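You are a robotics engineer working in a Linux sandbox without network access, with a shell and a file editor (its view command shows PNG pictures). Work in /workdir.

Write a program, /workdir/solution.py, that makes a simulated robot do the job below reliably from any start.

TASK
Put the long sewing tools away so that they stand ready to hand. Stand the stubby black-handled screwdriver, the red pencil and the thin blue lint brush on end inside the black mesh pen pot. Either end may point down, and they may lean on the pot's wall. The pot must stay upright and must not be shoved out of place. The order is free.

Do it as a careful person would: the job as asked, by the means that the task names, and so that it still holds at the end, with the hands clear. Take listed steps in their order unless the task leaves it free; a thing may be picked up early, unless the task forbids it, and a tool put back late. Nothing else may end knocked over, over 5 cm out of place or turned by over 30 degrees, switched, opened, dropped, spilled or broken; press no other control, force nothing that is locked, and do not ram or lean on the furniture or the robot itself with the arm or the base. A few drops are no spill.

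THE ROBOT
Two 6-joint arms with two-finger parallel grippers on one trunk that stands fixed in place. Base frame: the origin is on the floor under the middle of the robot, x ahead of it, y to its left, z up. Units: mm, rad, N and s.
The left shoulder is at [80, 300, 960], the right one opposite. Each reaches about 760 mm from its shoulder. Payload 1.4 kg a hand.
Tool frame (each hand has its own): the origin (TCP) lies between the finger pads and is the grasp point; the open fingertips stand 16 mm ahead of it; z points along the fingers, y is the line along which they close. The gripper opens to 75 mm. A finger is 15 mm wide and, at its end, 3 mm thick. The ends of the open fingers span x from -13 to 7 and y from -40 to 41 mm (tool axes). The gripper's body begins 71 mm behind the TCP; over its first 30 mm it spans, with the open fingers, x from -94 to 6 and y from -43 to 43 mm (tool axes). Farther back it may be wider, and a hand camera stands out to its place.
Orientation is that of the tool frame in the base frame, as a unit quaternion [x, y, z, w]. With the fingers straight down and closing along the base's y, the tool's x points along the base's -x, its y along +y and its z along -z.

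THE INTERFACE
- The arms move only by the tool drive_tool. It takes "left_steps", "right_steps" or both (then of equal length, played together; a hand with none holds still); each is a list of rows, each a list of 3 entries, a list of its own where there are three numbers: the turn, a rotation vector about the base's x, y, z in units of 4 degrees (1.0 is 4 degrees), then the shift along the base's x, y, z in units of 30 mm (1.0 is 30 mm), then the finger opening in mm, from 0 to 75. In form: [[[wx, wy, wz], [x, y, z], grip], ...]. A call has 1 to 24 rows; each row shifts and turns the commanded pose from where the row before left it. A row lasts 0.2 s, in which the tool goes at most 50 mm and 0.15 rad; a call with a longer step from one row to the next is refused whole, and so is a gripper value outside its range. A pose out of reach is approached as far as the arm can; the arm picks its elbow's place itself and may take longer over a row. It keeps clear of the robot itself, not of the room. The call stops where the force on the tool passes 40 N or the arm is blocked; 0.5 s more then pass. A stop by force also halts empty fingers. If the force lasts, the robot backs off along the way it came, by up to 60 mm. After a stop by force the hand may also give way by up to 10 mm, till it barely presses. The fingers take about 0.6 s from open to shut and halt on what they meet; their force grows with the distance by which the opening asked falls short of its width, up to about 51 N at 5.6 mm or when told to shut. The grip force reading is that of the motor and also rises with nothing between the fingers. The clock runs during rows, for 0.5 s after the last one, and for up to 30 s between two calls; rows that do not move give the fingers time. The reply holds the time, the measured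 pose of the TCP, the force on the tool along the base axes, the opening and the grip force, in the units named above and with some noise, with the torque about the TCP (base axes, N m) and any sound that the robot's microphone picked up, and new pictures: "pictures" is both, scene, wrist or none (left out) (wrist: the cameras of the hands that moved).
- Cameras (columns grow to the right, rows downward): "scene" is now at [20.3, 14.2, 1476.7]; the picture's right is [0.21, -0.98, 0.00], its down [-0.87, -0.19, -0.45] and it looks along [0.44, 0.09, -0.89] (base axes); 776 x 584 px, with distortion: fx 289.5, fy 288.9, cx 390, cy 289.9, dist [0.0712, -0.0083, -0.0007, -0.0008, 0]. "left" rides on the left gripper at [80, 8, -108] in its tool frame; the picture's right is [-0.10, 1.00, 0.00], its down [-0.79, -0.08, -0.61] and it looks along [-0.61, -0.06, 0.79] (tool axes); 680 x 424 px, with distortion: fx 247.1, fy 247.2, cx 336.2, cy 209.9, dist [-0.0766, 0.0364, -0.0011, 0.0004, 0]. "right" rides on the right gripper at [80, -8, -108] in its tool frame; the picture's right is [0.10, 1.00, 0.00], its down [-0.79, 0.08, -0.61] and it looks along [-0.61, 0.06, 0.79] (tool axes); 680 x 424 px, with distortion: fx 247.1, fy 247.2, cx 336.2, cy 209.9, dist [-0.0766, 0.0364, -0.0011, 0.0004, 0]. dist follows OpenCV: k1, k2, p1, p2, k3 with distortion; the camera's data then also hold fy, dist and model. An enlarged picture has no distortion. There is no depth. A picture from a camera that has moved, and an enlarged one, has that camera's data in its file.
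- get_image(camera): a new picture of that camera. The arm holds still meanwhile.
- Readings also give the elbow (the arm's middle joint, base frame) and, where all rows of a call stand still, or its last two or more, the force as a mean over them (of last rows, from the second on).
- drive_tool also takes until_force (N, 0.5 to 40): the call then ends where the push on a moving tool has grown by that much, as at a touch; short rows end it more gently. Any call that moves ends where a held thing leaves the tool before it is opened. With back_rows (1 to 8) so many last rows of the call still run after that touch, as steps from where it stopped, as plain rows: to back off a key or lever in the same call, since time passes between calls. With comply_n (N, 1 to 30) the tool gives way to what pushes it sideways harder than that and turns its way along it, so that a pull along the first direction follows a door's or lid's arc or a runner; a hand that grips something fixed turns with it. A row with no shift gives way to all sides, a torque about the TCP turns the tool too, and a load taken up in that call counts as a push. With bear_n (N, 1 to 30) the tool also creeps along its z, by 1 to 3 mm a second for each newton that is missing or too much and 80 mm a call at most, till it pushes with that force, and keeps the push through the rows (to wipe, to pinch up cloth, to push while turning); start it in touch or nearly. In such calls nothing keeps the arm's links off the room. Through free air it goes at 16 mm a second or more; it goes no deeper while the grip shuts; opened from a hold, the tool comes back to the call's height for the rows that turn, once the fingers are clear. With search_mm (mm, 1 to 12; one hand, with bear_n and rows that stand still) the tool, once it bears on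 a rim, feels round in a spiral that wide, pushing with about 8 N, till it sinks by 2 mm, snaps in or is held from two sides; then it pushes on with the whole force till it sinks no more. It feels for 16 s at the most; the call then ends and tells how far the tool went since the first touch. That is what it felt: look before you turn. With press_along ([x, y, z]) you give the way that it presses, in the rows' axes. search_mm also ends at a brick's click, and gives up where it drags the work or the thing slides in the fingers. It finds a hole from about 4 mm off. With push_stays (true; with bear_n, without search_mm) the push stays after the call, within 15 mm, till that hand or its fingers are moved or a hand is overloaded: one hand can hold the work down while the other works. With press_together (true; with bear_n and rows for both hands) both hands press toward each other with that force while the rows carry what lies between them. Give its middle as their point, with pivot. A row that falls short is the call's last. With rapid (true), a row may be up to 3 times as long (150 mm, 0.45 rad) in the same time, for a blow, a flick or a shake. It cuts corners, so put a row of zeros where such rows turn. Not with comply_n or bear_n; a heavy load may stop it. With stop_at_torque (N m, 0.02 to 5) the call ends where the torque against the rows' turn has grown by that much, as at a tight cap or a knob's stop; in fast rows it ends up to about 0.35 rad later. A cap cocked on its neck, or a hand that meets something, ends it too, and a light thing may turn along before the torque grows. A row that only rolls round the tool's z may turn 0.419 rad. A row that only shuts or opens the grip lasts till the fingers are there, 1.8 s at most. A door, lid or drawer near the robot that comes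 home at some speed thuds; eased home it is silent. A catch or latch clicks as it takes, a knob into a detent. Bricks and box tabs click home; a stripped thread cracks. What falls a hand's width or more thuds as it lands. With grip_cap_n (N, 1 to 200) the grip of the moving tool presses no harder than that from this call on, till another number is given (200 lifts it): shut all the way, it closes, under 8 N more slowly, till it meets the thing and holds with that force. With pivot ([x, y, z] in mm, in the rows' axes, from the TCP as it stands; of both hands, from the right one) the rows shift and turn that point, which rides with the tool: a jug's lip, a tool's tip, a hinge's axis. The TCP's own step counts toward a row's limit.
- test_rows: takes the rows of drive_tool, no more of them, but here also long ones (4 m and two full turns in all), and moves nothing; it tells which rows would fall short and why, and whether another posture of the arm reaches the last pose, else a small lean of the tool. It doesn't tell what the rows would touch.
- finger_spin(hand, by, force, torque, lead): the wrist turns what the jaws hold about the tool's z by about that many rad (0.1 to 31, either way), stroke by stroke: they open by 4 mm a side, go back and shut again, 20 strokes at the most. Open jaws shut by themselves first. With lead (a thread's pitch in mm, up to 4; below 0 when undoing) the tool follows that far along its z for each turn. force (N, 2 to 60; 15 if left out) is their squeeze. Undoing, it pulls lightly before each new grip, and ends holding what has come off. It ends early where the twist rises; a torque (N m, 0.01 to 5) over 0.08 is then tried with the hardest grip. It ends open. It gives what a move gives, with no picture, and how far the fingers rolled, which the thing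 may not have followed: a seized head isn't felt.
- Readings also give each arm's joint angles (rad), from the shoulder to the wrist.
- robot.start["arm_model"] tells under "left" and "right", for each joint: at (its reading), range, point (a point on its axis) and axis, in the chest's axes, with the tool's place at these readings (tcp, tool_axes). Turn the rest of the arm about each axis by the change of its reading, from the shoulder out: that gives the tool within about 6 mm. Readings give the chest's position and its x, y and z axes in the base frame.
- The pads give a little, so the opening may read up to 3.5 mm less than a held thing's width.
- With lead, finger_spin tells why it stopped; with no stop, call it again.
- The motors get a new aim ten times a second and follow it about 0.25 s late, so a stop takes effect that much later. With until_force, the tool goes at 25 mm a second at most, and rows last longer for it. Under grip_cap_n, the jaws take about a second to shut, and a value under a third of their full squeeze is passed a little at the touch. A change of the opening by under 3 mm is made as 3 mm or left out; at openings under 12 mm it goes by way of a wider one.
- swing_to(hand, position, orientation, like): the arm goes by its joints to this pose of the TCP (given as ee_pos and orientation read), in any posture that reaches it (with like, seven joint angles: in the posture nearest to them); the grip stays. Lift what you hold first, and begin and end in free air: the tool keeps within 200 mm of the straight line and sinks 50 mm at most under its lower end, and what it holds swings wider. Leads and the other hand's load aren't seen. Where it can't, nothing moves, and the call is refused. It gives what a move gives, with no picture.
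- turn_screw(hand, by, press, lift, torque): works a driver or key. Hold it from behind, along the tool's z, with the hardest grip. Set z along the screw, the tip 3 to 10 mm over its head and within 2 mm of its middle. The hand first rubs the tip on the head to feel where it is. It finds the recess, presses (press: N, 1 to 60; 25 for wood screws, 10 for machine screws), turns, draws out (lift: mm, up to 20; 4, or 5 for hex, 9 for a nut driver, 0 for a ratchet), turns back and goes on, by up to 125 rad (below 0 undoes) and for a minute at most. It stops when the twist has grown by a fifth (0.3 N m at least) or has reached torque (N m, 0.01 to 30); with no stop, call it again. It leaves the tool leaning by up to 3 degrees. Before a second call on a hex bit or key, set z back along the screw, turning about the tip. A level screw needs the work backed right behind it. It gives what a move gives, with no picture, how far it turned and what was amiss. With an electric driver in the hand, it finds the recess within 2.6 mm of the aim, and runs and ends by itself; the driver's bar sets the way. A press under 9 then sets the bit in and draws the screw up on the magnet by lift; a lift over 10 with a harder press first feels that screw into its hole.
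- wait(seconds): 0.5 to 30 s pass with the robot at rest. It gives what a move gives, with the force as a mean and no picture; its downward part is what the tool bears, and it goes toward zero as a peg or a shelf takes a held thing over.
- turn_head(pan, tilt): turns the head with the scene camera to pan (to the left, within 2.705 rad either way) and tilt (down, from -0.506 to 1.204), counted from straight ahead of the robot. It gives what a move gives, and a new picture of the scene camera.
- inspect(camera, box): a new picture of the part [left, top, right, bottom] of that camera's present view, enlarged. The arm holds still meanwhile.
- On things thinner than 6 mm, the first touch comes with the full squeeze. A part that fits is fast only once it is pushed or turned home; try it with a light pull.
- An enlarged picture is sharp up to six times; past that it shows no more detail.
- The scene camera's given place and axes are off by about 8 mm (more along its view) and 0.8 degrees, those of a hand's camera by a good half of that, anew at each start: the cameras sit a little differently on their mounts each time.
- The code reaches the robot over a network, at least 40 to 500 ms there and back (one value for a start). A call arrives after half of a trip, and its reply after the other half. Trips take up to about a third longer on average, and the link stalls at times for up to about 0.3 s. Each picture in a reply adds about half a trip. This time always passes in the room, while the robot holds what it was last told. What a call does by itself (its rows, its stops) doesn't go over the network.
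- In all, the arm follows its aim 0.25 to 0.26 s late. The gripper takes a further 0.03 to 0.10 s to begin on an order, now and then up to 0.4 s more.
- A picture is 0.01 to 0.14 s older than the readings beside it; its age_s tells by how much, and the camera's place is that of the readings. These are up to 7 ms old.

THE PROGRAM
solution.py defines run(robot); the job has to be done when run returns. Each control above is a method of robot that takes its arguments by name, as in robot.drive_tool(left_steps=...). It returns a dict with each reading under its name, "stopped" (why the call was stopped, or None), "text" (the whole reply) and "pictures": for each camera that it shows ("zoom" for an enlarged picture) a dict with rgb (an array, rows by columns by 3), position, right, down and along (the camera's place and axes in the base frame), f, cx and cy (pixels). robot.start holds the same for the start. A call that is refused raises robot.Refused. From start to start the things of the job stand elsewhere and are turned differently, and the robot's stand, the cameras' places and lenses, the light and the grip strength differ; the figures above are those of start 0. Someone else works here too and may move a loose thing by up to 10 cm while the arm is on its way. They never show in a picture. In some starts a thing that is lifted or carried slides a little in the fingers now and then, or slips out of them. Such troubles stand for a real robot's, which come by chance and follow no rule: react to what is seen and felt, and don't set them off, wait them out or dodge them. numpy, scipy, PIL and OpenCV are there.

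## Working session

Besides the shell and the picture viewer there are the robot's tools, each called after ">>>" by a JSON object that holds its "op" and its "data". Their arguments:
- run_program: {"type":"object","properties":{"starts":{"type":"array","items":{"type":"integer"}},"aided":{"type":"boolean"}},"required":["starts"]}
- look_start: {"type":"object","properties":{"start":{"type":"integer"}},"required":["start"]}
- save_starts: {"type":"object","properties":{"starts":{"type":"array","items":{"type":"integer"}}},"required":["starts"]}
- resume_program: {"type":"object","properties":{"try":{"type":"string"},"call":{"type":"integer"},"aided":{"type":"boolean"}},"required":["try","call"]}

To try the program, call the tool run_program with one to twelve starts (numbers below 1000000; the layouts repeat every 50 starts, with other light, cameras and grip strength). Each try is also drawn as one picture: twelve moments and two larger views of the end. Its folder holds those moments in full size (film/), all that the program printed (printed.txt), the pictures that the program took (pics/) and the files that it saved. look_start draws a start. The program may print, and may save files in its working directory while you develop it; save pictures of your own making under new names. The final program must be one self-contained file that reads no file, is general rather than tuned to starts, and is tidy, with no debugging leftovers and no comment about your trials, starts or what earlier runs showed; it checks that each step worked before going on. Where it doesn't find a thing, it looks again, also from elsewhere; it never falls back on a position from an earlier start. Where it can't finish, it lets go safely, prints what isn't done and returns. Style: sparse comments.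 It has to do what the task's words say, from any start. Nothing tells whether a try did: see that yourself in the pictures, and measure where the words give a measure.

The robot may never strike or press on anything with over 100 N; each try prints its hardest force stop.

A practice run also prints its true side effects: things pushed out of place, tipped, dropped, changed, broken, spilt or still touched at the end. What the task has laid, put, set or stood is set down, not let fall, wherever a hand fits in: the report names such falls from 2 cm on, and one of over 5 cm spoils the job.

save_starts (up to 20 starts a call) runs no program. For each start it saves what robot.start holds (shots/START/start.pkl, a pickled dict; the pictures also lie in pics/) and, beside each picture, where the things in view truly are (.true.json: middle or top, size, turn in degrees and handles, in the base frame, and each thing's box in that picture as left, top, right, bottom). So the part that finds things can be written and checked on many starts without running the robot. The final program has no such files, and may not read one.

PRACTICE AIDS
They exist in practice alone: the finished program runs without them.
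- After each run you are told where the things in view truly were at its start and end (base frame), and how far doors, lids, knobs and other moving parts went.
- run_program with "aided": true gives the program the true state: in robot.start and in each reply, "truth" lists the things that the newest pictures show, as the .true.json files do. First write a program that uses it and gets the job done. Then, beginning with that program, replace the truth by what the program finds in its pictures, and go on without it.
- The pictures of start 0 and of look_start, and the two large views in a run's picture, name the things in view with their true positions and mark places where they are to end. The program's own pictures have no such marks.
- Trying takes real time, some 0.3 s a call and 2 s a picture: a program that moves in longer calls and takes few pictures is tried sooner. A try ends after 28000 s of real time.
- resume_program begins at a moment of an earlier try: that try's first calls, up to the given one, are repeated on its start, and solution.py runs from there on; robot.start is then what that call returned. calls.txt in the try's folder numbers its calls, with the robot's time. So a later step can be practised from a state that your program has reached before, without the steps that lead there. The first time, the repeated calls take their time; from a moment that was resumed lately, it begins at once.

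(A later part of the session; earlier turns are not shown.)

```bash
cd /workdir && cp solution_v6_final.py solution.py && grep -n "" runs/029_start35/trace.txt | grep -v "mount\|side v\|find_pot\|standing\|reach err" | sed -n '1,400p' | awk 'NR>45' | cut -c1-210 | head -150
```

```text
51:[147] grip 54.46 -> 54.40
52:[152] grip 0.00 -> 0.00
53:[154] find_lying v21 lint brush [ 603.8 -332.   783.6] yaw 126 tilt 88 score 53.9 q 0.84 1.00  true [601.0, -335.0, 784.0] yaw 124.0 tilt 0
54:[154] find_lying v21 screwdriver [ 486.9 -183.7  794.8] yaw -89 tilt 87 score 23.2 q 0.49 1.00  true [483.0, -185.0, 796.0] yaw -96.0 tilt 64
55:[154] POT GRASP screwdriver Grasp right s31 w-1 p28 l0 room 0.40 gap 57.74
57:[157] find_lying v22 screwdriver [ 481.  -181.8  796.6] yaw -86 tilt 79 score 43.9 q 0.81 1.00  true [483.0, -185.0, 796.0] yaw -96.0 tilt 64
58:[168] lower True at [ 483.6 -211.5  778.8] off [0.7 0.6] to 755.00 tips 778.78 F 4.70
59:[169] fit_lying v23 screwdriver [ 479.8 -181.5  788.7] yaw -87 tilt 77 score 46.1 q 0.84 1.00 moved [-1.1  0.2 -0.8] [ 1.5  0.2 -0.4] 
60:[170] grip 0.00 -> 5.40
61:[171] picked [27.6 -0.  21. ] -164 plan [31.1  0.  16. ] offset [-6.5 -4.8] w 5.40
65:[176] entry yaw 68 slant 60 + 0 lean 14 spot [2. 8. 4.] end [72.7  0.  34.2] room 0.20
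67:[180] carried v27 score 32.17 turn [-0.9 -4.3  3.1] tip moved [-5.7 -1.6 -4.5] ERR [0.2 4.6 4.2]
68:[180] entry yaw 68 slant 55 + 7 lean 14 spot [-2.  6.  4.] end [70.8  4.2 39.5] room 0.24
70:[185] carried v29 score 25.70 turn [-0.4 -0.3  1.1] tip moved [-2.9  2.5  1.3] ERR [0.3 3.6 6.4]
71:[185] entry yaw 68 slant 55 + 7 lean 14 spot [-4.  8.  4.] end [70.5  5.7 39.9] room 0.23
72:[185] line_up bias [5.6 6.7 2.2] w 5.40
73:[202] lower False at [539.   48.7 800.1] off [-1.3  0.2] to 802.20 tips 867.07 F 1.50
74:[205] lower False at [542.1  50.2 793.2] off [1.9 1.7] to 792.20 tips 860.33 F 0.60
75:[206] grip 14.40 -> 14.40
76:[211] grip 0.00 -> 0.00
83:[218] find_lying v31 pencil [644.7   4.  783.6] yaw -94 tilt 89 score 27.6 q 0.56 0.50  true [648.0, 29.0, 784.0] yaw -94.0 tilt 0
84:[218] find_lying v32 pencil [645.    4.1 783.6] yaw -95 tilt 88 score 25.9 q 0.54 0.50  true [648.0, 29.0, 784.0] yaw -94.0 tilt 0
85:[218] find_lying v32 lint brush [ 602.1 -331.2  783.6] yaw 126 tilt 88 score 54.3 q 0.85 1.00  true [601.0, -335.0, 784.0] yaw 124.0 tilt 0
86:[218] SHIFT lint brush Grasp right s5 w1 p-36 l0 ([485.0, -280.0], 90, np.float64(0.18), 173)
88:[221] find_lying v38 lint brush [ 602.3 -339.2  785.9] yaw 127 tilt 90 score 39.9 q 0.71 1.00  true [601.0, -335.0, 784.0] yaw 124.0 tilt 0
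90:[233] lower True at [ 599.5 -336.   783.3] off [ 0.1 -0.8] to 755.00 tips 783.06 F 4.70
91:[234] fit_lying v39 lint brush [ 618.5 -331.7  786.7] yaw 137 tilt 90 score -0.6 q 0.06 0.20 moved [16.2  7.5  0. ] [ 0.   0.  10.2] 
92:[234] SETBACK the lint brush is not between the fingers
93:[235] grip 32.60 -> 32.60
94:[241] grip 0.00 -> 0.00
101:[248] find_lying v40 pencil [644.9   3.2 783.6] yaw -95 tilt 89 score 27.3 q 0.56 0.50  true [648.0, 29.0, 784.0] yaw -94.0 tilt 0
102:[248] find_lying v41 pencil [645.1   3.1 783.6] yaw -95 tilt 88 score 26.2 q 0.54 0.50  true [648.0, 29.0, 784.0] yaw -94.0 tilt 0
103:[248] find_lying v41 lint brush [ 519.4 -307.9  783.6] yaw 136 tilt 89 score 53.5 q 0.85 1.00  true [517.0, -309.0, 784.0] yaw 135.0 tilt 0
104:[248] SHIFT lint brush Grasp right s5 w1 p-6 l0 ([515.0, -300.0], 75, np.float64(0.17), 222)
106:[251] find_lying v47 lint brush [ 516.4 -310.4  786.3] yaw 139 tilt 87 score 52.5 q 0.77 1.00  true [517.0, -309.0, 784.0] yaw 135.0 tilt 0
107:[262] lower True at [ 513.6 -307.4  779.6] off [ 1.  -0.2] to 755.00 tips 779.32 F 7.20
108:[263] fit_lying v48 lint brush [ 515.9 -308.2  782.9] yaw 140 tilt 88 score 26.5 q 0.54 1.00 moved [-0.5  2.2  0. ] [-0.3 -0.4  0.8] 
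109:[264] grip 0.00 -> 6.50
110:[265] picked [-0.   0.  12.7] -9 plan [-1.7  0.  12.9] offset [-3.9 -8.7] w 6.50
111:[279] lower True at [ 516.2 -295.1  779. ] off [-0.1  0.1] to 755.00 tips 778.68 F 5.60
112:[280] grip 32.00 -> 32.40
113:[286] grip 0.00 -> 0.00
120:[293] find_lying v49 pencil [644.8   2.  783.6] yaw -94 tilt 90 score 27.0 q 0.55 0.50  true [648.0, 29.0, 784.0] yaw -94.0 tilt 0
121:[293] find_lying v50 pencil [645.    1.9 783.6] yaw -94 tilt 90 score 26.3 q 0.54 0.51  true [648.0, 29.0, 784.0] yaw -94.0 tilt 0
122:[293] find_lying v50 lint brush [ 518.6 -301.2  783.6] yaw 75 tilt 87 score 72.0 q 0.87 1.00  true [517.0, -301.0, 784.0] yaw 72.0 tilt 0
123:[293] POT GRASP lint brush Grasp right s-45 w1 p25 l0 room 0.32 gap 289.07
125:[296] find_lying v56 lint brush [ 511.1 -301.2  783.4] yaw 75 tilt 90 score 66.1 q 0.81 1.00  true [517.0, -301.0, 784.0] yaw 72.0 tilt 0
126:[307] lower True at [ 500.1 -344.2  778.3] off [0.3 0.6] to 755.00 tips 778.27 F 5.40
127:[308] fit_lying v57 lint brush [ 509.8 -299.6  781.9] yaw 75 tilt 90 score 71.8 q 0.91 0.95 moved [-1.3  1.6  0. ] [ 0.4 -0.1  0.1] 
128:[309] grip 0.00 -> 6.50
129:[310] picked [39.1 -0.  31.7] 25 plan [38.3  0.  31.8] offset [-8.5 -7.4] w 6.70
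133:[315] entry yaw 68 slant 65 + 0 lean 0 spot [ -4. -20.   4.] end [92.6 -0.  56.6] room 0.36
135:[319] carried v61 score 49.99 turn [ -1.3 -18.5   2.9] tip moved [ 6.8 31.6 -2.5] ERR [ 0.5 -1.1  0.1]
136:[319] entry yaw 68 slant 46 + 14 lean 0 spot [-16. -16.   4.] end [73.8  5.6 83.8] room 0.29
138:[323] carried v63 score 50.54 turn [-1.  -1.8  1.2] tip moved [-1.6  4.7  3.9] ERR [ 1.7 -1.5  2.4]
139:[323] entry yaw 68 slant 45 + 14 lean 0 spot [-16. -16.   4.] end [71.5  8.3 85.9] room 0.26
140:[323] line_up bias [ 0.8 -0.3  5.2] w 6.10
141:[342] lower False at [525.6  15.6 805.6] off [1.4 0.8] to 805.22 tips 901.40 F 1.80
142:[348] lower True at [526.8  19.7 792.7] off [3.6 4.5] to 791.22 tips 888.49 F 3.80
143:[349] grip 20.10 -> 20.20
144:[354] grip 0.00 -> 0.00
152:[361] find_lying v65 pencil [644.6   1.8 783.6] yaw -96 tilt 88 score 27.1 q 0.55 0.50  true [648.0, 29.0, 784.0] yaw -94.0 tilt 0
153:[361] find_lying v66 pencil [644.8   1.7 783.6] yaw -95 tilt 88 score 25.8 q 0.53 0.50  true [648.0, 29.0, 784.0] yaw -94.0 tilt 0
154:[361] SHIFT pencil Grasp right s25 w-1 p24 l-24 ([530.0, -220.0], -105, np.float64(0.06), 30)
156:[364] find_lying v72 pencil [647.3  34.8 782.7] yaw -93 tilt 84 score 62.3 q 0.64 0.96  true [648.0, 29.0, 784.0] yaw -94.0 tilt 0
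157:[364] SETBACK the pencil may have been moved
158:[367] grip 0.00 -> 0.00
166:[374] find_lying v73 pencil [644.6   1.7 783.6] yaw -96 tilt 88 score 27.1 q 0.55 0.50  true [648.0, 29.0, 784.0] yaw -94.0 tilt 0
167:[374] find_lying v74 pencil [644.8   1.7 783.6] yaw -95 tilt 88 score 25.8 q 0.53 0.50  true [648.0, 29.0, 784.0] yaw -94.0 tilt 0
168:[374] SHIFT pencil Grasp right s55 w-1 p24 l-24 ([504.0, -120.0], -90, np.float64(0.03), 30)
170:[377] find_lying v80 pencil [649.5  33.3 782.7] yaw -92 tilt 88 score 93.4 q 0.82 1.00  true [648.0, 29.0, 784.0] yaw -94.0 tilt 0
171:[377] SHIFT pencil Grasp left s-50 w1 p24 l32 ([538.0, 240.0], -75, np.float64(0.15), 16)
172:[380] grip 0.00 -> 0.70
174:[383] find_lying v81 pencil [660.3  56.8 787.6] yaw -92 tilt 84 score 68.0 q 0.71 0.90  true [648.0, 29.0, 784.0] yaw -94.0 tilt 0
175:[383] SETBACK the pencil may have been moved
176:[386] grip 0.00 -> 0.00
184:[393] find_lying v83 pencil [645.2   3.1 783.6] yaw -95 tilt 88 score 26.2 q 0.54 0.50  true [648.0, 29.0, 784.0] yaw -94.0 tilt 0
185:[393] SHIFT pencil Grasp right s55 w-1 p12 l-24 ([530.0, -220.0], -105, np.float64(0.04), 22)
187:[396] find_lying v89 pencil [645.3  32.2 782.7] yaw -91 tilt 90 score 36.1 q 0.56 0.64  true [648.0, 29.0, 784.0] yaw -94.0 tilt 0
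188:[396] SETBACK the pencil may have been moved
189:[399] grip 0.00 -> 0.00
197:[406] find_lying v91 pencil [645.2   3.1 783.6] yaw -95 tilt 88 score 26.3 q 0.54 0.51  true [648.0, 29.0, 784.0] yaw -94.0 tilt 0
198:[406] SHIFT pencil Grasp left s-50 w1 p24 l24 ([534.0, 240.0], -75, np.float64(0.05), 18)
200:[409] find_lying v97 pencil [658.3  41.7 787.6] yaw -92 tilt 84 score 64.9 q 0.65 0.96  true [648.0, 29.0, 784.0] yaw -94.0 tilt 0
201:[409] SETBACK the pencil may have been moved
202:[412] grip 0.00 -> 0.00
210:[419] find_lying v98 pencil [645.    4.1 783.6] yaw -94 tilt 90 score 27.0 q 0.55 0.50  true [648.0, 29.0, 784.0] yaw -94.0 tilt 0
211:[419] find_lying v99 pencil [645.2   4.  783.6] yaw -95 tilt 88 score 26.1 q 0.54 0.50  true [648.0, 29.0, 784.0] yaw -94.0 tilt 0
212:[419] SHIFT pencil Grasp right s55 w-1 p24 l-24 ([530.0, -220.0], -105, np.float64(0.09), 30)
214:[422] find_lying v105 pencil [647.   31.8 782.7] yaw -93 tilt 85 score 85.9 q 0.85 0.91  true [648.0, 29.0, 784.0] yaw -94.0 tilt 0
215:[422] SETBACK the pencil may have been moved
216:[425] grip 0.00 -> 0.40
224:[432] find_lying v106 pencil [645.    4.1 783.6] yaw -94 tilt 89 score 27.0 q 0.55 0.50  true [648.0, 29.0, 784.0] yaw -94.0 tilt 0
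225:[432] find_lying v107 pencil [645.3   4.1 783.6] yaw -95 tilt 88 score 26.1 q 0.54 0.50  true [648.0, 29.0, 784.0] yaw -94.0 tilt 0
226:[432] SHIFT pencil Grasp right s55 w-1 p24 l-24 ([504.0, -120.0], -90, np.float64(0.03), 30)
228:[435] find_lying v113 pencil [648.   33.2 782.7] yaw -91 tilt 90 score 89.6 q 0.82 0.97  true [648.0, 29.0, 784.0] yaw -94.0 tilt 0
229:[435] SHIFT pencil Grasp left s-50 w1 p24 l24 ([534.0, 240.0], -75, np.float64(0.04), 17)
230:[438] grip 0.00 -> 0.00
232:[441] find_lying v114 pencil [660.   43.7 787.6] yaw -93 tilt 86 score 69.5 q 0.68 0.96  true [648.0, 29.0, 784.0] yaw -94.0 tilt 0
233:[441] SETBACK the pencil may have been moved
234:[444] grip 0.00 -> 0.00
242:[451] find_lying v115 pencil [645.1   4.4 783.6] yaw -94 tilt 89 score 27.3 q 0.55 0.50  true [648.0, 29.0, 784.0] yaw -94.0 tilt 0
243:[451] find_lying v116 pencil [645.3   4.3 783.6] yaw -95 tilt 88 score 26.1 q 0.54 0.50  true [648.0, 29.0, 784.0] yaw -94.0 tilt 0
244:[451] SHIFT pencil Grasp right s55 w-1 p12 l-24 ([530.0, -220.0], -105, np.float64(0.03), 22)
246:[454] find_lying v122 pencil [646.3  30.9 782.7] yaw -90 tilt 89 score 65.0 q 0.80 0.72  true [648.0, 29.0, 784.0] yaw -94.0 tilt 0
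247:[454] SETBACK the pencil may have been moved
248:[457] grip 0.00 -> 0.00
256:[464] find_lying v123 pencil [645.    4.3 783.6] yaw -94 tilt 90 score 27.2 q 0.55 0.50  true [648.0, 29.0, 784.0] yaw -94.0 tilt 0
257:[464] find_lying v124 pencil [645.3   4.3 783.6] yaw -95 tilt 88 score 26.4 q 0.54 0.50  true [648.0, 29.0, 784.0] yaw -94.0 tilt 0
258:[464] SHIFT pencil Grasp left s-50 w1 p24 l24 ([534.0, 240.0], -75, np.float64(0.06), 16)
260:[467] find_lying v130 pencil [657.8  44.2 787.6] yaw -92 tilt 84 score 65.6 q 0.65 0.98  true [648.0, 29.0, 784.0] yaw -94.0 tilt 0
261:[467] SETBACK the pencil may have been moved
262:[470] grip 0.00 -> 0.00
270:[477] find_lying v131 pencil [645.7   4.3 783.6] yaw -94 tilt 90 score 27.1 q 0.55 0.50  true [648.0, 29.0, 784.0] yaw -94.0 tilt 0
271:[477] find_lying v132 pencil [645.9   3.9 783.6] yaw -94 tilt 90 score 26.1 q 0.53 0.51  true [648.0, 29.0, 784.0] yaw -94.0 tilt 0
272:[477] SHIFT pencil Grasp right s55 w-1 p12 l-24 ([534.0, -220.0], -105, np.float64(0.02), 22)
274:[480] find_lying v138 pencil [646.1  31.2 782.7] yaw -90 tilt 90 score 61.8 q 0.76 0.72  true [648.0, 29.0, 784.0] yaw -94.0 tilt 0
275:[480] SETBACK the pencil may have been moved
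276:[483] grip 0.00 -> 0.00
284:[490] find_lying v139 pencil [645.7   4.3 783.6] yaw -94 tilt 89 score 27.3 q 0.55 0.50  true [648.0, 29.0, 784.0] yaw -94.0 tilt 0
285:[490] find_lying v140 pencil [645.9   4.3 783.6] yaw -95 tilt 88 score 26.0 q 0.54 0.51  true [648.0, 29.0, 784.0] yaw -94.0 tilt 0
286:[490] SHIFT pencil Grasp left s-50 w1 p24 l24 ([534.0, 240.0], -75, np.float64(0.05), 17)
288:[493] find_lying v146 pencil [658.9  44.1 787.6] yaw -92 tilt 84 score 68.8 q 0.67 0.98  true [648.0, 29.0, 784.0] yaw -94.0 tilt 0
289:[493] SETBACK the pencil may have been moved
290:[496] grip 0.00 -> 0.00
298:[503] find_lying v147 pencil [646.3   4.4 783.6] yaw -94 tilt 89 score 25.7 q 0.53 0.50  true [648.0, 29.0, 784.0] yaw -94.0 tilt 0
299:[503] find_lying v148 pencil [646.1   2.9 783.6] yaw -93 tilt 89 score 26.9 q 0.53 0.51  true [648.0, 29.0, 784.0] yaw -94.0 tilt 0
300:[503] SHIFT pencil Grasp right s55 w-1 p24 l-24 ([534.0, -220.0], -105, np.float64(0.07), 30)
302:[506] find_lying v154 pencil [646.7  31.6 782.7] yaw -94 tilt 83 score 82.0 q 0.83 0.91  true [648.0, 29.0, 784.0] yaw -94.0 tilt 0
303:[506] SETBACK the pencil may have been moved
304:[509] grip 0.00 -> 0.20
312:[516] find_lying v156 pencil [646.1   2.9 783.6] yaw -93 tilt 90 score 26.8 q 0.53 0.51  true [648.0, 29.0, 784.0] yaw -94.0 tilt 0
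313:[516] SHIFT pencil Grasp right s55 w-1 p24 l-24 ([504.0, -120.0], -90, np.float64(0.04), 30)
315:[519] find_lying v162 pencil [649.1  34.5 782.7] yaw -92 tilt 88 score 92.4 q 0.83 0.99  true [648.0, 29.0, 784.0] yaw -94.0 tilt 0
316:[519] SHIFT pencil Grasp right s55 w-1 p12 l-32 ([538.0, -220.0], -105, np.float64(0.08), 16)
318:[521] find_lying v163 pencil [649.9  28.8 782.7] yaw -88 tilt 87 score 102.2 q 0.93 0.94  true [648.0, 29.0, 784.0] yaw -94.0 tilt 0
319:[533] lower True at [653.3 -24.7 793.3] off [2.  1.4] to 763.48 tips 783.72 F 5.60
320:[534] fit_lying v164 pencil [644.9  32.5 787.3] yaw -88 tilt 86 score 69.1 q 0.84 0.73 moved [-5.   3.7  0. ] [1.3 0.  0.4] 
322:[549] lower True at [647.7 -25.3 793.5] off [1.8 1.8] to 763.48 tips 783.59 F 5.30
323:[550] fit_lying v165 pencil [643.7  27.1 787.2] yaw -83 tilt 80 score 82.8 q 0.95 0.79 moved [-1.3 -1.3  0. ] [ 6.1 -0.1  4.8] 
324:[551] grip 0.00 -> 5.20
325:[552] picked [50.1 -0.  25.3] -179 plan [50.5  0.  23.9] offset [ 4.  21.1] w 5.20
326:[564] lower True at [ 524.9 -272.2  782.8] off [1.2 0.9] to 755.00 tips 782.80 F 5.90
327:[565] grip 32.00 -> 32.00
328:[571] grip 0.00 -> 0.00
336:[578] find_lying v167 pencil [ 549.  -185.9  783.6] yaw -109 tilt 90 score 40.8 q 0.44 1.00  true [547.0, -215.0, 784.0] yaw -108.0 tilt 54
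337:[578] POT GRASP pencil Grasp right s54 w-1 p25 l0 room 0.24 gap 211.40
339:[581] find_lying v173 pencil [ 543.7 -213.1  786.2] yaw -105 tilt 88 score 94.9 q 0.83 1.00  true [547.0, -215.0, 784.0] yaw -108.0 tilt 54
340:[581] SETBACK the pencil may have been moved
341:[584] grip 0.00 -> 0.00
```

```bash
cd /workdir && python3 dev/tile.py 3 520 runs/029_start35/v65.jpg runs/029_start35/v66.jpg runs/029_start35/v167.jpg runs/029_start35/v72.jpg runs/029_start35/v80.jpg runs/029_start35/v81.jpg && sed -n '341,$p' runs/029_start35/trace.txt | grep -v "mount\|side v\|find_pot\|standing\|reach err" | cut -c1-200 | head -40; cat src/b_see.py
```

```text
[584] grip 0.00 -> 0.00
[591] find_lying v175 pencil [ 549.1 -186.   783.6] yaw -109 tilt 89 score 40.6 q 0.44 1.00  true [547.0, -215.0, 784.0] yaw -108.0 tilt 54
[591] POT GRASP pencil Grasp right s54 w-1 p25 l0 room 0.35 gap 212.08
[594] find_lying v181 pencil [ 542.2 -214.9  786.2] yaw -105 tilt 85 score 92.5 q 0.84 0.99  true [547.0, -215.0, 784.0] yaw -108.0 tilt 54
[606] lower True at [ 528.5 -266.2  778.7] off [0.2 0.7] to 755.00 tips 778.69 F 5.70
[607] fit_lying v182 pencil [ 540.2 -212.3  782.3] yaw -105 tilt 86 score 79.7 q 0.89 0.81 moved [-2.   2.6  0. ] [ 8.7 -2.3  0.4] 
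[608] grip 0.00 -> 6.10
[609] picked [47.3 -0.  35.7] -158 plan [46.5  0.  35.6] offset [-6.2 -7.5] w 6.10
[614] entry yaw 60 slant 68 + 0 lean 0 spot [ 12. -20.   4.] end [127.2  -0.   67.3] room 0.32
[618] carried v186 score 71.17 turn [-1.6 -3.9  4. ] tip moved [-5.8 20.9 -7.6] ERR [ 0.8 -0.   1.6]
[618] entry yaw 60 slant 58 + 7 lean 7 spot [  4. -24.   4.] end [123.2  10.2  75.7] room 0.16
[622] carried v188 score 74.81 turn [-0.2 -0.3  0.5] tip moved [-1.2  2.5  0.4] ERR [ 2.  -0.5  1. ]
[622] entry yaw 60 slant 57 + 14 lean 7 spot [  0. -24.   4.] end [122.7  11.6  76.4] room 0.34
[626] carried v190 score 74.29 turn [-0.1  0.4  0.1] tip moved [-0.4  0.5 -1.4] ERR [1.6 0.5 1. ]
[626] entry yaw 60 slant 51 + 21 lean 14 spot [  4. -24.   4.] end [123.1  12.   75.6] room 0.15
[630] carried v192 score 68.64 turn [ 0.1  0.1 -0.3] tip moved [ 1.8 -2.8  0.4] ERR [ 1.1 -0.5  0.2]
[630] entry yaw 60 slant 58 + 7 lean 7 spot [  0. -24.   4.] end [123.2  11.2  75.5] room 0.18
[630] line_up bias [ 0.4 -7.6  8.8] w 6.10
[646] lower False at [541.4  16.  807.7] off [-0.7 -0.1] to 808.85 tips 938.50 F 1.10
[650] lower False at [540.7  15.3 794.8] off [0.2 0.1] to 794.85 tips 925.73 F 2.10
[651] grip 44.00 -> 44.10
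[656] grip 0.00 -> 0.70


# ---------------------------------------------------------------- seeing

def camera_of(picture):
    u, _, vt = np.linalg.svd(np.column_stack([picture[k] for k in ("right", "down", "along")]))
    return Pose(np.array(picture["position"], float), u @ vt)


class View:
    """A picture as maps of colour evidence (-0.5 to 0.5, and 0 where hidden), with its camera."""

    def __init__(self, picture, distance):
        self.camera = camera_of(picture)
        self.focal = np.array([picture["f"], picture.get("fy", picture["f"])])
        self.centre = np.array([picture["cx"], picture["cy"]])
        self.dist, self.distance = picture.get("dist"), distance
        self.image = cv2.GaussianBlur(picture["rgb"].astype(np.float32), (0, 0), 0.6)
        self.maps = self._evidence(self.image, picture["f"] / distance)
        self.size = np.array(picture["rgb"].shape[1::-1])

    @staticmethod
    def _evidence(image, pixels_per_mm):
        def filtered(operation, reach):
            size = 2 * int(reach * pixels_per_mm + 0.2) + 1
            return cv2.morphologyEx(image, operation, cv2.getStructuringElement(cv2.MORPH_ELLIPSE, (size, size)))

        no_mesh, no_glare = filtered(cv2.MORPH_CLOSE, 1.2), filtered(cv2.MORPH_OPEN, 3.0)
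        level = no_mesh.sum(2)
        low, high = np.percentile(level, [78, 92])
        table = np.median(no_mesh[(level >= low) & (level <= high)], 0) + 1
        r, g, b = np.moveaxis(np.stack([no_mesh, no_glare]) / table, 3, 0)
        red = ramp((r - g - np.maximum(g - b, 0)) / (r + 0.15), 0.1, 0.35).max(0)
        blue = ramp((b - r) / (b + 0.08), 0.12, 0.3).max(0)
        dark = ramp(no_mesh.max(2) / table.max(), 0.72, 0.24) * (1 - 0.7 * np.maximum(red, blue))
        return np.dstack([red - 0.5, blue - 0.5, dark - 0.5, np.ones_like(dark)]).astype(np.float32)

    def show_change(self, earlier):
        """Keeps red and blue only where an earlier picture of the same part differs; all change counts as dark."""
        now, then = self.image + 20, earlier.image + 20
        ratio = np.log(now / then)
        change = cv2.GaussianBlur(norm(ratio - np.median(ratio, axis=(0, 1))), (0, 0), 1.0)
        self.maps[..., DARK] = ramp(change, 0.2, 0.7) - 0.5
        self.maps[..., :DARK] = np.minimum(self.maps[..., :DARK], ramp(change, 0.1, 0.4)[..., None] - 0.5)

    def project(self, points):
        q = self.camera.local(points)
        depth = np.maximum(q[..., 2], 1e-3)
        x, y = np.clip(q[..., 0] / depth, -9, 9), np.clip(q[..., 1] / depth, -9, 9)
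        if self.dist is not None:
            k1, k2, p1, p2 = self.dist[:4]
            r = np.minimum(x * x + y * y, 3.5)
            gain = 1 + k1 * r + k2 * r * r
            x, y = (x * gain + 2 * p1 * x * y + p2 * (r + 2 * x * x),
                    y * gain + 2 * p2 * x * y + p1 * (r + 2 * y * y))
        return np.stack([x, y], -1) * self.focal + self.centre

    def sample(self, points):
        pixels = self.project(points.reshape(-1, 3)).astype(np.float32)
        block = np.resize(pixels, (len(pixels) // 256 + 1, 256, 2))
        found = cv2.remap(self.maps, block, None, cv2.INTER_LINEAR)
        return found.reshape(-1, 4)[:len(pixels)].reshape(points.shape[:-1] + (4,))

    def hide(self, points, margin=2):
        mask = np.zeros(self.maps.shape[:2], np.uint8)
        hull = cv2.convexHull(np.round(self.project(points)).astype(np.int32))
        cv2.fillConvexPoly(mask, hull, 1)
        cv2.polylines(mask, [hull], True, 1, 2 * margin + 1)
        self.maps[mask > 0] = 0

    def hide_hand(self, hand, opening, margin=2):
        for heights in ([16, -14], [-14, -32], [-32, -48, -62]):
            for points in finger_points(opening, heights):
                self.hide(hand.place(points), margin)
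        reach = max(47, opening / 2 + 22)
        self.hide(hand.place(grid([-95, 7], [-reach, reach], [-60, -100])), margin)
        self.hide(hand.place(grid([-75, -13], [-31, 31], [-100, -150])), margin)

    def hide_tool(self, tool, rod, margin=3.0):
        around = unit(grid([-1, 0, 1], [-1, 0, 1], [-1, 0, 1]))
        balls = tool.balls(rod)
        for part in np.array_split(balls, 4):
            self.hide((part[:, None, :3] + (part[:, None, 3:] + margin) * around).reshape(-1, 3), 4)


def zoom(robot, camera, whole, points):
    """An enlarged part of a camera's whole view that takes in the points."""
    pixels = whole.project(points)
    middle, size = (pixels.min(0) + pixels.max(0)) / 2, whole.size
    half = size / 2 * np.clip((np.ptp(pixels, axis=0) / size).max(), 1 / 8, 1)
    middle = np.clip(middle, half, size - half)
    box = [int(round(v)) for v in (*(middle - half), *(middle + half))]
    view = View(robot.inspect(camera=camera, box=box)["pictures"]["zoom"], norm(points.mean(0) - whole.camera.p))
    view.request = {"camera": camera, "box": box}
    return view


def zoom_again(robot, earlier):
    view = View(robot.inspect(**earlier.request)["pictures"]["zoom"], earlier.distance)
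    view.camera = earlier.camera
    return view


def column(foot, radius, low, high):
    around = foot + radius * heading(np.arange(24) * 15 * DEG)
    return np.vstack([around + low * Z, around + high * Z])


def tool_contrast(view, tool, centres, axes, blur=0.0):
    """For each pose and station: how the station stands out in its colour, whether it is seen, its weight."""
    parts = []
    for low, high, colour, weight in tool.marks:
        edges = np.linspace(low, high, int((high - low) / (3 + blur)) + 2)
        parts += [(s, colour, weight * (edges[1] - edges[0])) for s in (edges[1:] + edges[:-1]) / 2]
    stations, colours, weights = np.array(parts).T
    radius = tool.radius(np.where(weights > 0, stations, np.clip(stations, 8 - tool.half, tool.half - 14)))[:, None]
    inner = radius * np.array([-0.8, -0.4, 0, 0.4, 0.8])
    outer = radius * np.array([1.05, 1.3]) + blur + np.array([1.0, 2.5])
    sight = centres - view.camera.p
    across = unit(np.cross(axes, sight))
    past_near_end = (np.abs(stations) > tool.half) & (stations * (axes * sight).sum(1, keepdims=True) < 0)
    skin = np.where(past_near_end, -0.7, 0.7) * radius[:, 0]
    middle = centres[:, None] + stations[:, None] * axes[:, None] + skin[..., None] * np.cross(axes, across)[:, None]
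    found = view.sample(middle[:, :, None] + np.hstack([inner, outer, -outer])[..., None] * across[:, None, None])
    own = np.take_along_axis(found, colours.astype(int)[None, :, None, None], 3)[..., 0]
    steps = own[..., :5].mean(2) - np.stack([own[..., 5:7].mean(2), own[..., 7:].mean(2)])
    return np.maximum(steps.min(0), 0) + np.minimum(steps.max(0), 0), found[..., :5, SEEN].mean(2), weights


def tool_agreement(view, tool, centres, axes, blur=0.0):
    """About the length, in mm, over which the picture agrees with each pose."""
    contrast, seen, weights = tool_contrast(view, tool, centres, axes, blur)
    return ((contrast - 0.15 * (weights > 0)) * seen) @ weights


def broadside(view, centres, axes):
    return norm(np.cross(axes, unit(centres - view.camera.p)))


def tool_score(view, tool, centres, axes, blur=0.0):
    return tool_agreement(view, tool, centres, axes, blur) * broadside(view, centres, axes)


def tool_quality(view, tool, rod):
    """Mean contrast of the visible stations, and the share of the tool that they make up."""
    contrast, seen, weights = tool_contrast(view, tool, rod.c[None], rod.d[None])
    shown = seen[0] * np.maximum(weights, 0)
    return contrast[0] @ shown / max(shown.sum(), 1), shown.sum() / np.maximum(weights, 0).sum()


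def is_solid(view, tool, rod):
    """Whether a fat handle is dark over its width, unlike a seam or a cord."""
    stations = np.linspace(*tool.marks[0][:2], 12)[1:-1]
    across = np.outer([-0.5, 0, 0.5], tool.radius(stations))[..., None] * unit(np.cross(rod.d, rod.c - view.camera.p))
    return not tool.fat or view.sample(rod.at(stations) + across)[..., DARK].mean(1).min() > -0.15


def is_plain(view, tool, rod, least_contrast, least_share):
    contrast, share = tool_quality(view, tool, rod)
    return contrast > least_contrast and share > least_share and is_solid(view, tool, rod)


def in_batches(score, rows, size=500):
    return np.concatenate([score(rows[i:i + size]) for i in range(0, len(rows), size)])


def pot_score(view, feet, blur=0.0, tilts=np.zeros((1, 3))):
    """Contrast of the rim and of the outline of the base, 1 at best, for each foot point."""
    radial = heading(np.arange(40) * 9 * DEG)
    total = 0
    for height, is_rim in ((94.7, True), (4.0, False)):
        ring = height * Z + 38.7 * radial
        middle = feet[:, None] + ring + np.cross(tilts[:, None], ring - POT_TOP)
        normal = unit(np.cross(np.cross(Z, radial), middle - view.camera.p))
        sideways = (normal * radial).sum(2, keepdims=True)
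        normal = normal * np.sign(sideways)
        half = np.hypot(1.9 * sideways, 3.6 * normal[..., 2:])
        beyond = half + blur + np.array([1.0, 2.5])
        if is_rim:
            offsets = np.concatenate([half * np.array([-0.7, -0.25, 0.25, 0.7]), beyond, -beyond], 2)
        else:
            steps = blur + np.array([0.7, 1.5, 2.5, 4.0])
            offsets = np.concatenate([half - steps, half + steps], 2)
        dark = view.sample(middle[:, :, None] + offsets[..., None] * normal[:, :, None])[..., DARK]
        total = total + (dark[..., :4].mean(2) - dark[..., 4:].mean(2)).mean(1) * (0.7 if is_rim else 0.3)
    return total


def fit_mount(view, hand, opening):
    """How far the hand's camera sits from its stated place (tool axes), from the outline of the fingers."""
    z = np.linspace(14, -40, 16)
    edge, out = [], []
    for sign in (-1, 1):
        edge += [np.column_stack([FINGER_FRONT + 0 * z, sign * (opening / 2 + finger_thickness(z)), z]),
                 np.column_stack([finger_back(z), sign * opening / 2 + 0 * z, z])[:12],
                 np.tile([FINGER_FRONT, sign * (opening / 2 + 1), FINGER_END], (4, 1))]
        out += [np.tile(sign * Y, (16, 1)), np.tile(-sign * Y, (12, 1)), np.tile([0.8, 0, 0.6], (4, 1))]
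    edge, out = np.vstack(edge), np.vstack(out)

    def score(rows, steps):
        probes = edge[:, None] + np.concatenate([-steps, steps])[:, None] * out[:, None]
        dark = view.sample(hand.place(probes - rows[:, None, None]))[..., DARK]
        return (dark[..., :len(steps)].mean(2) - dark[..., len(steps):].mean(2)).mean(1)

    rows = grid(span(14, 2), span(14, 2), span(14, 2))
    start = rows[in_batches(lambda r: score(r, np.array([1.0, 2.5, 4.0])), rows).argmax()]
    return maximise(lambda r: score(r, np.array([0.4, 1.0, 1.8])), start, [2, 1, 2])


def table_spots(middle, half_x, half_y, step, height):
    return grid(middle[0] + span(half_x, step), middle[1] + span(half_y, step), [height])


def fit_lying(view, tool, rod):
    """Refines the pose of a lying tool."""
    along, shown = heading(bearing(rod.d)), broadside(view, rod.c, rod.d)
    spread = np.array([4 / max(shown, 0.4) ** 1.5, 4, 4 / tool.half, 3 * DEG])

    def poses(rows):
        axes = heading(bearing(rod.d) + rows[:, 2], np.clip(rows[:, 3], -14 * DEG, 14 * DEG))
        return rod.at(tool.rest) + rows[:, :1] * along + rows[:, 1:2] * np.cross(Z, along) - tool.rest * axes, axes

    def score(rows):
        return (shown * tool_agreement(view, tool, *poses(rows)) - 0.1 * (rows[:, 0] / spread[0]) ** 2
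                - (40 if tool.fat else 150) * rows[:, 3] ** 2)

    row, best = maximise(score, np.zeros(4), spread, 16)
    return Rod(*(part[0] for part in poses(row[None]))), best


def find_lying(view, tool, spots, yaws):
    """The pose that is most like the tool with its middle at one of the spots, and its score."""
    colour = tool.marks[0][2]
    ring = spots[:, None] + (2 * tool.radius(0) + 3) * heading(np.arange(12) * 30 * DEG)
    stands_out = view.sample(spots)[:, colour] - view.sample(ring)[..., colour].mean(1)
    rows = grid(np.argsort(-stands_out)[:400], np.arange(*yaws, (10 if tool.fat else 4) * DEG))
    centres, axes = spots[rows[:, 0].astype(int)], heading(rows[:, 1])
    scores = in_batches(lambda i: tool_score(view, tool, centres[i], axes[i], 2.5), np.arange(len(rows)))
    fits = []
    for _ in range(3):
        best = scores.argmax()
        fits.append(fit_lying(view, tool, Rod(centres[best], axes[best])))
        scores[(norm(centres - centres[best]) < 25) & (axes @ axes[best] > 0.8)] = -np.inf
    return max(fits, key=lambda fit: (is_solid(view, tool, fit[0]), fit[1]))


def find_pot(view, spots):
    """The middle of the pot's foot, near one of the spots, and its score."""
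    start = spots[in_batches(lambda feet: pot_score(view, feet, 3.0), spots).argmax()]
    row, score = maximise(lambda rows: pot_score(view, start + rows), np.zeros(3), [3, 3, 0])
    return start + row, score


def find_tilted_pot(view, foot, reach):
    """The pot in a view whose camera's pose is in doubt: its foot if it stood upright, its tilt and its score."""
    along = unit(foot + POT_TOP - view.camera.p)
    across = unit(np.cross(along, Z))
    axes = np.array([across, np.cross(along, across), along])

    def score(rows, blur=0.0):
        return pot_score(view, foot + rows[:, :3] @ axes, blur, rows[:, 3:] @ np.array([X, Y]))

    rows = grid(span(reach, 4), span(reach, 4), [0], span(5 * DEG, 5 * DEG), span(5 * DEG, 5 * DEG))
    start = rows[in_batches(lambda r: score(r, 2.5), rows).argmax()]
    row, best = maximise(score, start, [2, 2, 15, 3 * DEG, 3 * DEG], 20)
    return foot + row[:3] @ axes, np.append(row[3:], 0), best


def hide_rim_and_floor(view, foot):
    around = heading(np.arange(25) * 15 * DEG)
    for pair in zip(around, around[1:]):
        view.hide(foot + np.vstack([r * np.array(pair) + h * Z for r in (POT_INNER, POT_OUTER) for h in (91, 98)]), 1)
    view.hide(column(foot, POT_OUTER, 0, 8), 1)


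def find_standing(views, tool, way, foot):
    """The tool as it leans in the pot with that end down (1: the working end), or None; and its score."""
    low_room, high_room = (POT_INNER - 13, 50) if tool.fat else (POT_INNER - 3, POT_INNER - 3)

    def poses(rows):
        low = np.column_stack([rows[:, :2], np.full(len(rows), POT_FLOOR - TABLE)])
        up = unit(np.column_stack([rows[:, 2:] - rows[:, :2], np.full(len(rows), POT_RIM - POT_FLOOR)]))
        return foot + low + tool.half * up, -way * up

    def outside(rows):
        return np.maximum(norm(rows[:, :2]) - low_room, 0) + np.maximum(norm(rows[:, 2:]) - high_room, 0)

    def score(rows, blur=0.0):
        return sum(tool_score(view, tool, *poses(rows), blur) for view in views) - outside(rows)

    rows = grid(*[span(room, room / 5) for room in (low_room, low_room, high_room, high_room)])
    rows = rows[outside(rows) < 1]
    row, best = maximise(score, rows[in_batches(lambda r: score(r, 2.0), rows).argmax()], [4, 4, 4, 4])
    return Rod(*(part[0] for part in poses(row[None]))) if best > 7 else None, best


def fit_carried(views, tool, held, hand):
    """The held tool where the changes in the views show it, and the lower of its scores in them."""
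    way, rod = lower_end(tool, held)[0], held.carried(hand)
    marks = ([(a, b, DARK, 1.0) for a, b, _, weight in tool.marks if weight >= 1]
             + [(*sorted((way * (tool.half + 2), way * (tool.half + 30))), DARK, -1.0)]
             + [mark for mark in tool.marks if mark[2] != DARK])
    shown = sorted((way * max(tool.half - 90, -20), way * (tool.half + 30)))
    marks = [(*np.clip(mark[:2], *shown), *mark[2:]) for mark in marks]
    outline = replace(tool, marks=[mark for mark in marks if mark[1] > mark[0]])
    station = (FINGER_END * Z - held.c) @ held.d
    hinges = np.array([hand.R[:, 1], np.cross(rod.d, hand.R[:, 1])])
    spread = np.array([10, 10, 10, 7 * DEG, 3 * DEG])

    def poses(rows):
        axes = Rotation.from_rotvec(rows[:, 3:] @ hinges).apply(rod.d)
        return rod.at(station) + rows[:, :3] - station * axes, axes

    def scores(rows, blur=0.0):
        return np.array([tool_score(view, outline, *poses(rows), blur) for view in views])

    def score(rows, blur=0.0):
        return scores(rows, blur).sum(0) - np.log1p((rows / spread) ** 2).sum(1)

    rows = grid(span(30, 5), span(30, 5), span(30, 6) - 10, span(30 * DEG, 6 * DEG), [0])
    row, _ = maximise(score, rows[in_batches(lambda r: score(r, 2.5), rows).argmax()], 0.5 * spread, 22)
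    return Rod(*(part[0] for part in poses(row[None]))), scores(row[None]).min()
```

View /workdir/dev/t.png

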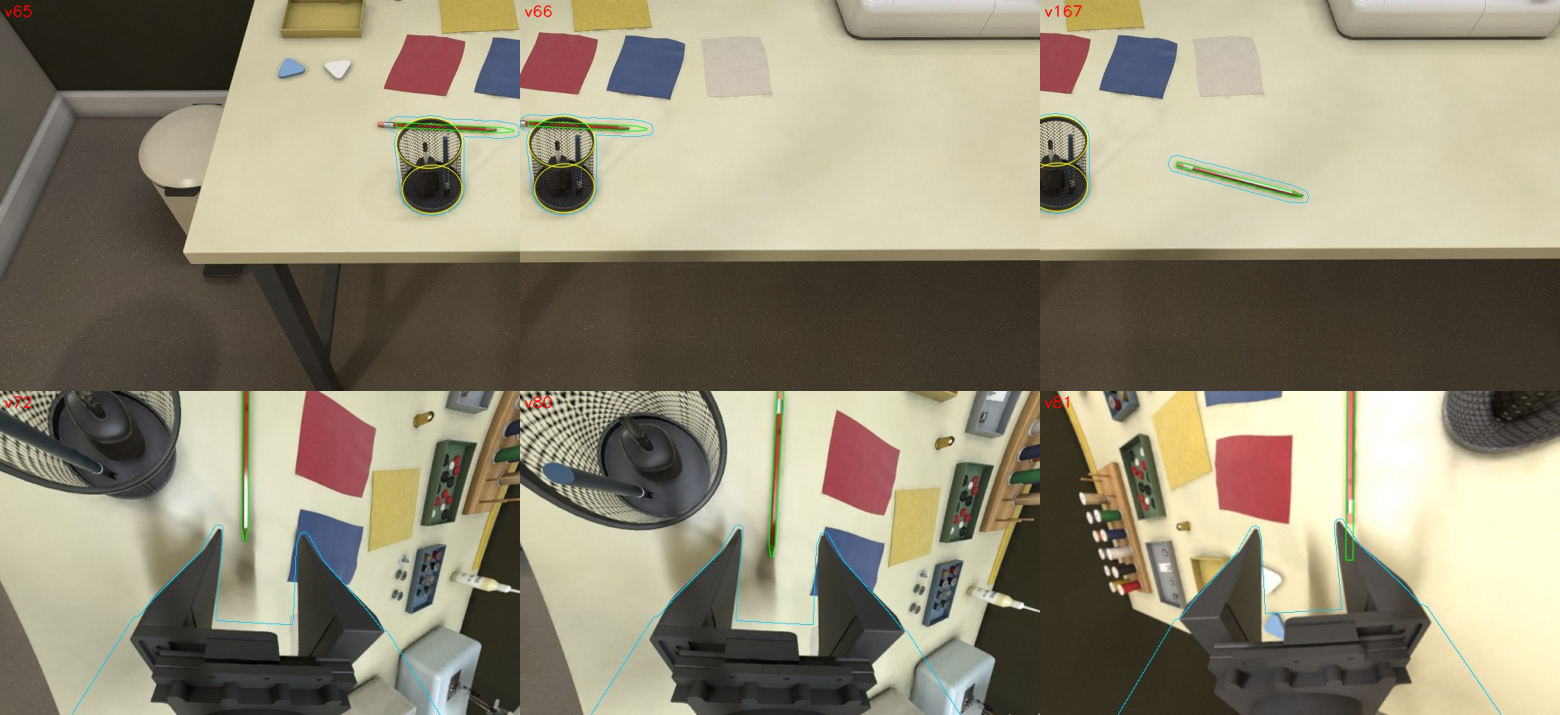

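```bash
cd /workdir && P=runs/028_start35/pics; python3 dev/tile.py 4 420 $P/368_right.png $P/382_right.png $P/397_left.png $P/407_left.png $P/422_left.png $P/434_left.png $P/449_left.png $P/468_left.png $P/483_right.png $P/497_left.png $P/511_right.png $P/524_left.png $P/538_left.png $P/552_right.png $P/565_left.png $P/579_right.png $P/590_right.png $P/605_left.png $P/611_right.png $P/627_right.png; cat src/a_geo.py
```

```text
"""Stand the screwdriver, the lint brush and the pencil in the pen pot (mm, rad, base frame)."""
import copy
import itertools
from collections import Counter
from dataclasses import dataclass, field, replace

import cv2
import numpy as np
from scipy.spatial.transform import Rotation

X, Y, Z = np.eye(3)
DEG = np.pi / 180
SIDES = ("left", "right")
TABLE = 780.0
POT_FLOOR, POT_RIM = TABLE + 4, TABLE + 98
POT_INNER, POT_OUTER = 37.0, 40.5
POT_TOP = (POT_RIM - TABLE) * Z  # from its foot


def turn(vector):
    return Rotation.from_rotvec(vector).as_matrix()


def rotvec(matrix):
    return Rotation.from_matrix(matrix).as_rotvec()


def norm(v):
    return np.linalg.norm(v, axis=-1)


def unit(v):
    return v / np.maximum(norm(v), 1e-9)[..., None]


def heading(yaw, slope=0.0):
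    yaw, slope = np.broadcast_arrays(yaw, slope)
    return np.stack([np.cos(yaw) * np.cos(slope), np.sin(yaw) * np.cos(slope), np.sin(slope)], -1)


def bearing(v):
    return np.arctan2(v[..., 1], v[..., 0])


def wrap(angle):
    return (angle + np.pi) % (2 * np.pi) - np.pi


def ramp(value, low, high):
    return np.clip((value - low) / (high - low), 0, 1)


def grid(*axes):
    return np.stack(np.meshgrid(*axes, indexing="ij"), -1).reshape(-1, len(axes)).astype(float)


def span(half, step):
    return np.arange(-half, half + step / 2, step)


def maximise(score, start, spread, rounds=14, size=160):
    """Cross-entropy search; score takes a batch of parameter rows."""
    rng = np.random.default_rng(0)
    mean, cov = np.array(start, float), np.diag(np.square(spread, dtype=float))
    best = mean
    for _ in range(rounds):
        rows = rng.multivariate_normal(mean, cov, size, method="eigh")
        rows[0], rows[1] = best, mean
        values = score(rows)
        elite = rows[np.argsort(-values)[:size // 8]]
        best = elite[0]
        cov = 0.25 * cov + 0.75 * (elite - mean).T @ (elite - mean) / len(elite)
        mean = elite.mean(0)
    return best, values.max()


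@dataclass
class Pose:
    p: np.ndarray
    R: np.ndarray

    def place(self, local):
        return self.p + local @ self.R.T

    def local(self, points):
        return (points - self.p) @ self.R

    def shifted(self, by):
        return Pose(self.p + by, self.R)

    def turned(self, rotation, about):
        return Pose(about + rotation @ (self.p - about), rotation @ self.R)

    def steps_to(self, goal, step, angle):
        rotation = rotvec(goal.R @ self.R.T)
        count = int(max(norm(goal.p - self.p) / step, norm(rotation) / angle)) + 1
        return [Pose(self.p + share * (goal.p - self.p), turn(share * rotation) @ self.R)
                for share in np.arange(1, count + 1) / count]


@dataclass
class Rod:
    """A tool's middle and its direction toward the working end."""
    c: np.ndarray
    d: np.ndarray

    def at(self, station):
        return self.c + np.multiply.outer(station, self.d)

    def shifted(self, by):
        return Rod(self.c + by, self.d)

    def pivoted(self, near, d):
        """Turned into the direction d about its point that is nearest to near."""
        station = (near - self.c) @ self.d
        return Rod(self.at(station) - station * d, d)

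    def carried(self, hand):
        return Rod(hand.place(self.c), hand.R @ self.d)

    def within(self, hand):
        return Rod(hand.local(self.c), self.d @ hand.R)


# ---------------------------------------------------------------- arm and hand

UPPER_ARM, FOREARM, WRIST_LINK = 264.0, np.array([245.0, 0, 60]), 74.0
FOREARM_BEND = np.arctan2(FOREARM[2], FOREARM[0])
WRIST_TO_TCP = np.array([44.0, 0, 166.3])
TOOL_AT_ZERO = np.column_stack([-Z, Y, X])
STRETCH = 505.0  # from shoulder to wrist; a straighter arm shakes and misreads its force
JOINT_LOW = np.array([-2.5, -1.53, -np.inf, -1.536, -1.45, -2.06])
JOINT_HIGH = np.array([2.5, 2.05, 3.0, 1.536, 1.45, 2.06])
MIRROR = np.array([-1, 1, 1, 1, -1, -1])
FINGER_FRONT, FINGER_HEEL, FINGER_END = 6.0, -4.0, 16.0


def outward(side):
    return 1 if side == "left" else -1


def arm_root(side):
    return np.array([60.0, 300.0 * outward(side), 960.0])


def spin(axis, angle):
    c, s = np.cos(angle), np.sin(angle)
    i, j = (axis + 1) % 3, (axis + 2) % 3
    matrix = np.eye(3)
    matrix[i, i], matrix[i, j], matrix[j, i], matrix[j, j] = c, -s, s, c
    return matrix


def forward(side, q):
    frame = spin(2, q[0])
    point = arm_root(side) + 20 * frame[:, 0]
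    for angle, link in ((q[1], UPPER_ARM * Z), (q[2] - np.pi / 2, FOREARM), (q[3], WRIST_LINK * X)):
        frame = frame @ spin(1, angle)
        point = point + frame @ link
    R = frame @ spin(2, q[4]) @ spin(0, q[5]) @ TOOL_AT_ZERO
    return Pose(point + R @ WRIST_TO_TCP, R)


def inverse(side, pose):
    """Joint angles; a pose beyond reach gives a straight elbow."""
    v = pose.p - pose.R @ WRIST_TO_TCP - arm_root(side)
    yaw = bearing(v)
    frame = spin(2, -yaw) @ pose.R @ TOOL_AT_ZERO.T
    swing = np.arcsin(np.clip(frame[1, 0], -1, 1))
    pitch = np.arctan2(-frame[2, 0], frame[0, 0])
    frame = spin(2, -swing) @ spin(1, -pitch) @ frame
    r = np.hypot(v[0], v[1]) - 20 - WRIST_LINK * np.cos(pitch)
    h = v[2] + WRIST_LINK * np.sin(pitch)
    a, b, d = UPPER_ARM, norm(FOREARM), np.hypot(r, h)
    shoulder = np.arctan2(r, h) - np.arccos(np.clip((a * a + d * d - b * b) / (2 * a * d), -1, 1))
    elbow = np.arccos(np.clip((d * d - a * a - b * b) / (2 * a * b), -1, 1)) + FOREARM_BEND
    wrist = pitch - shoulder - elbow + np.pi / 2
    return np.array([yaw, shoulder, elbow, wrist, swing, np.arctan2(frame[2, 1], frame[1, 1])])


def joint_room(side, *poses):
    """The least margin to a joint's limit, in rad; 20 mm short of full stretch count as 0.1."""
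    q = np.array([inverse(side, pose) for pose in poses])
    stretch = norm(UPPER_ARM * X + norm(FOREARM) * heading(q[:, 2] - FOREARM_BEND))
    return min((q - JOINT_LOW).min(), (JOINT_HIGH - q).min(), (STRETCH - stretch.max()) / 200)


def hand_axes(yaw, pitch, lean=0.0):
    """Fingers down with the tool's x toward yaw, then pitched that way and leant sideways."""
    d = heading(yaw)
    return np.column_stack([d, np.cross(d, Z), -Z]) @ spin(0, lean) @ spin(1, pitch)


def finger_back(z):
    return np.interp(z, [-48, -40, -32, FINGER_END], [-95, -68, -52, FINGER_HEEL])


def finger_thickness(z):
    return np.interp(z, [-58, -14, FINGER_END], [22, 6, 2])


def finger_points(opening, heights, across=2):
    z, share = grid(heights, np.linspace(0, 1, across)).T
    x = FINGER_FRONT + share * (finger_back(z) - FINGER_FRONT)
    return [np.vstack([np.column_stack([x, sign * (opening / 2 + thick), z]) for thick in (0 * z, finger_thickness(z))])
            for sign in (-1, 1)]


def as_balls(points, radius=0.0):
    """Rows of (x, y, z, radius)."""
    return np.column_stack([points, np.full(len(points), radius)])


HAND_BODY = np.vstack([
    as_balls(grid([-95, -60, -25, 7], [-47, 0, 47], [-65, -100])), as_balls(grid([-44], [0], [-110, -140]), 34),
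    as_balls([[-44, 0, -190]], 62), as_balls(grid([0, 25, 50], [0], [-120]), 14), as_balls([[82, 0, -118]], 25)])


def hand_balls(opening):
    fingers = np.vstack(finger_points(opening, [16, 8, 0, -8, -16, -24, -32, -40, -48, -62], 4))
    return np.vstack([as_balls(fingers), HAND_BODY])


# ---------------------------------------------------------------- the tools

RED, BLUE, DARK, SEEN = range(4)


@dataclass(eq=False)
class Tool:
    name: str
    profile: list        # (station, radius) along the axis
    marks: list          # (from, to, colour, weight); a negative weight means "not this colour"
    axis_height: float   # when it lies on the table
    holds: list          # stations to hold it by for the pot; the farther end goes down
    pitches: list        # of the hand for such a hold, in degrees, the best first
    handles: list        # stations to hold it by for a move on the table, the best first

    @property
    def half(self):
        return self.profile[-1][0]

    @property
    def fat(self):
        return self.axis_height > 10

    @property
    def rest(self):
        """The station on which it lies."""
        return -30.0 if self.fat else 0.0

    def resting(self, rod, table=TABLE):
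        return rod.shifted((table + self.axis_height - rod.at(self.rest)[2]) * Z)

    def radius(self, station):
        return np.interp(station, *zip(*self.profile))

    def balls(self, rod):
        first = self.profile[0][0] + (12 if self.fat else 0)
        stations = np.linspace(first, self.half, int(self.half / 3))
        return np.column_stack([rod.at(stations), self.radius(stations)])


SCREWDRIVER = Tool(
    "screwdriver",
    [(-47, 4), (-43, 12), (-38, 16.5), (-34, 17.5), (-21, 17), (-11, 15), (-4, 12.3), (2, 13.5), (6, 11),
     (6.5, 3), (43, 3), (47, 1.5)],
    [(-45, 5, DARK, 1.0), (-59, -49, DARK, -1.0), (32, 45, DARK, 1.5), (48, 55, DARK, -1.0)],
    16.5, [31], [28, 22], [-27])
BRUSH = Tool(
    "lint brush",
    [(-59, 2.8), (0, 3.6), (41, 3.7), (59, 5)],
    [(-58.5, 27.5, BLUE, 1.0), (-68, -60, BLUE, -1.0), (29, 39, BLUE, -1.0), (29, 39, DARK, -1.0),
     (42, 58, DARK, 1.0), (60, 68, DARK, -1.0)],
    3.6, [-45], [25, 18, 10], [5, -20, 20, -45])
PENCIL = Tool(
    "pencil",
    [(-86, 3.5), (70.5, 3.7), (86, 1)],
    [(-63.5, 70.5, RED, 1.0), (-85.5, -77, RED, 0.7), (-76, -65, RED, -1.0), (72, 84, RED, -1.0)],
    3.6, [-52, 54], [25, 18, 10, 2], [0, -25, 25, -50, 55])
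TOOLS = (SCREWDRIVER, BRUSH, PENCIL)


def lower_end(tool, held):
    """Which end of a held tool goes down (1: the working end), and where that end is in the tool frame."""
    way = 1 if held.d[0] > 0 else -1
    return way, held.at(way * tool.half)
```

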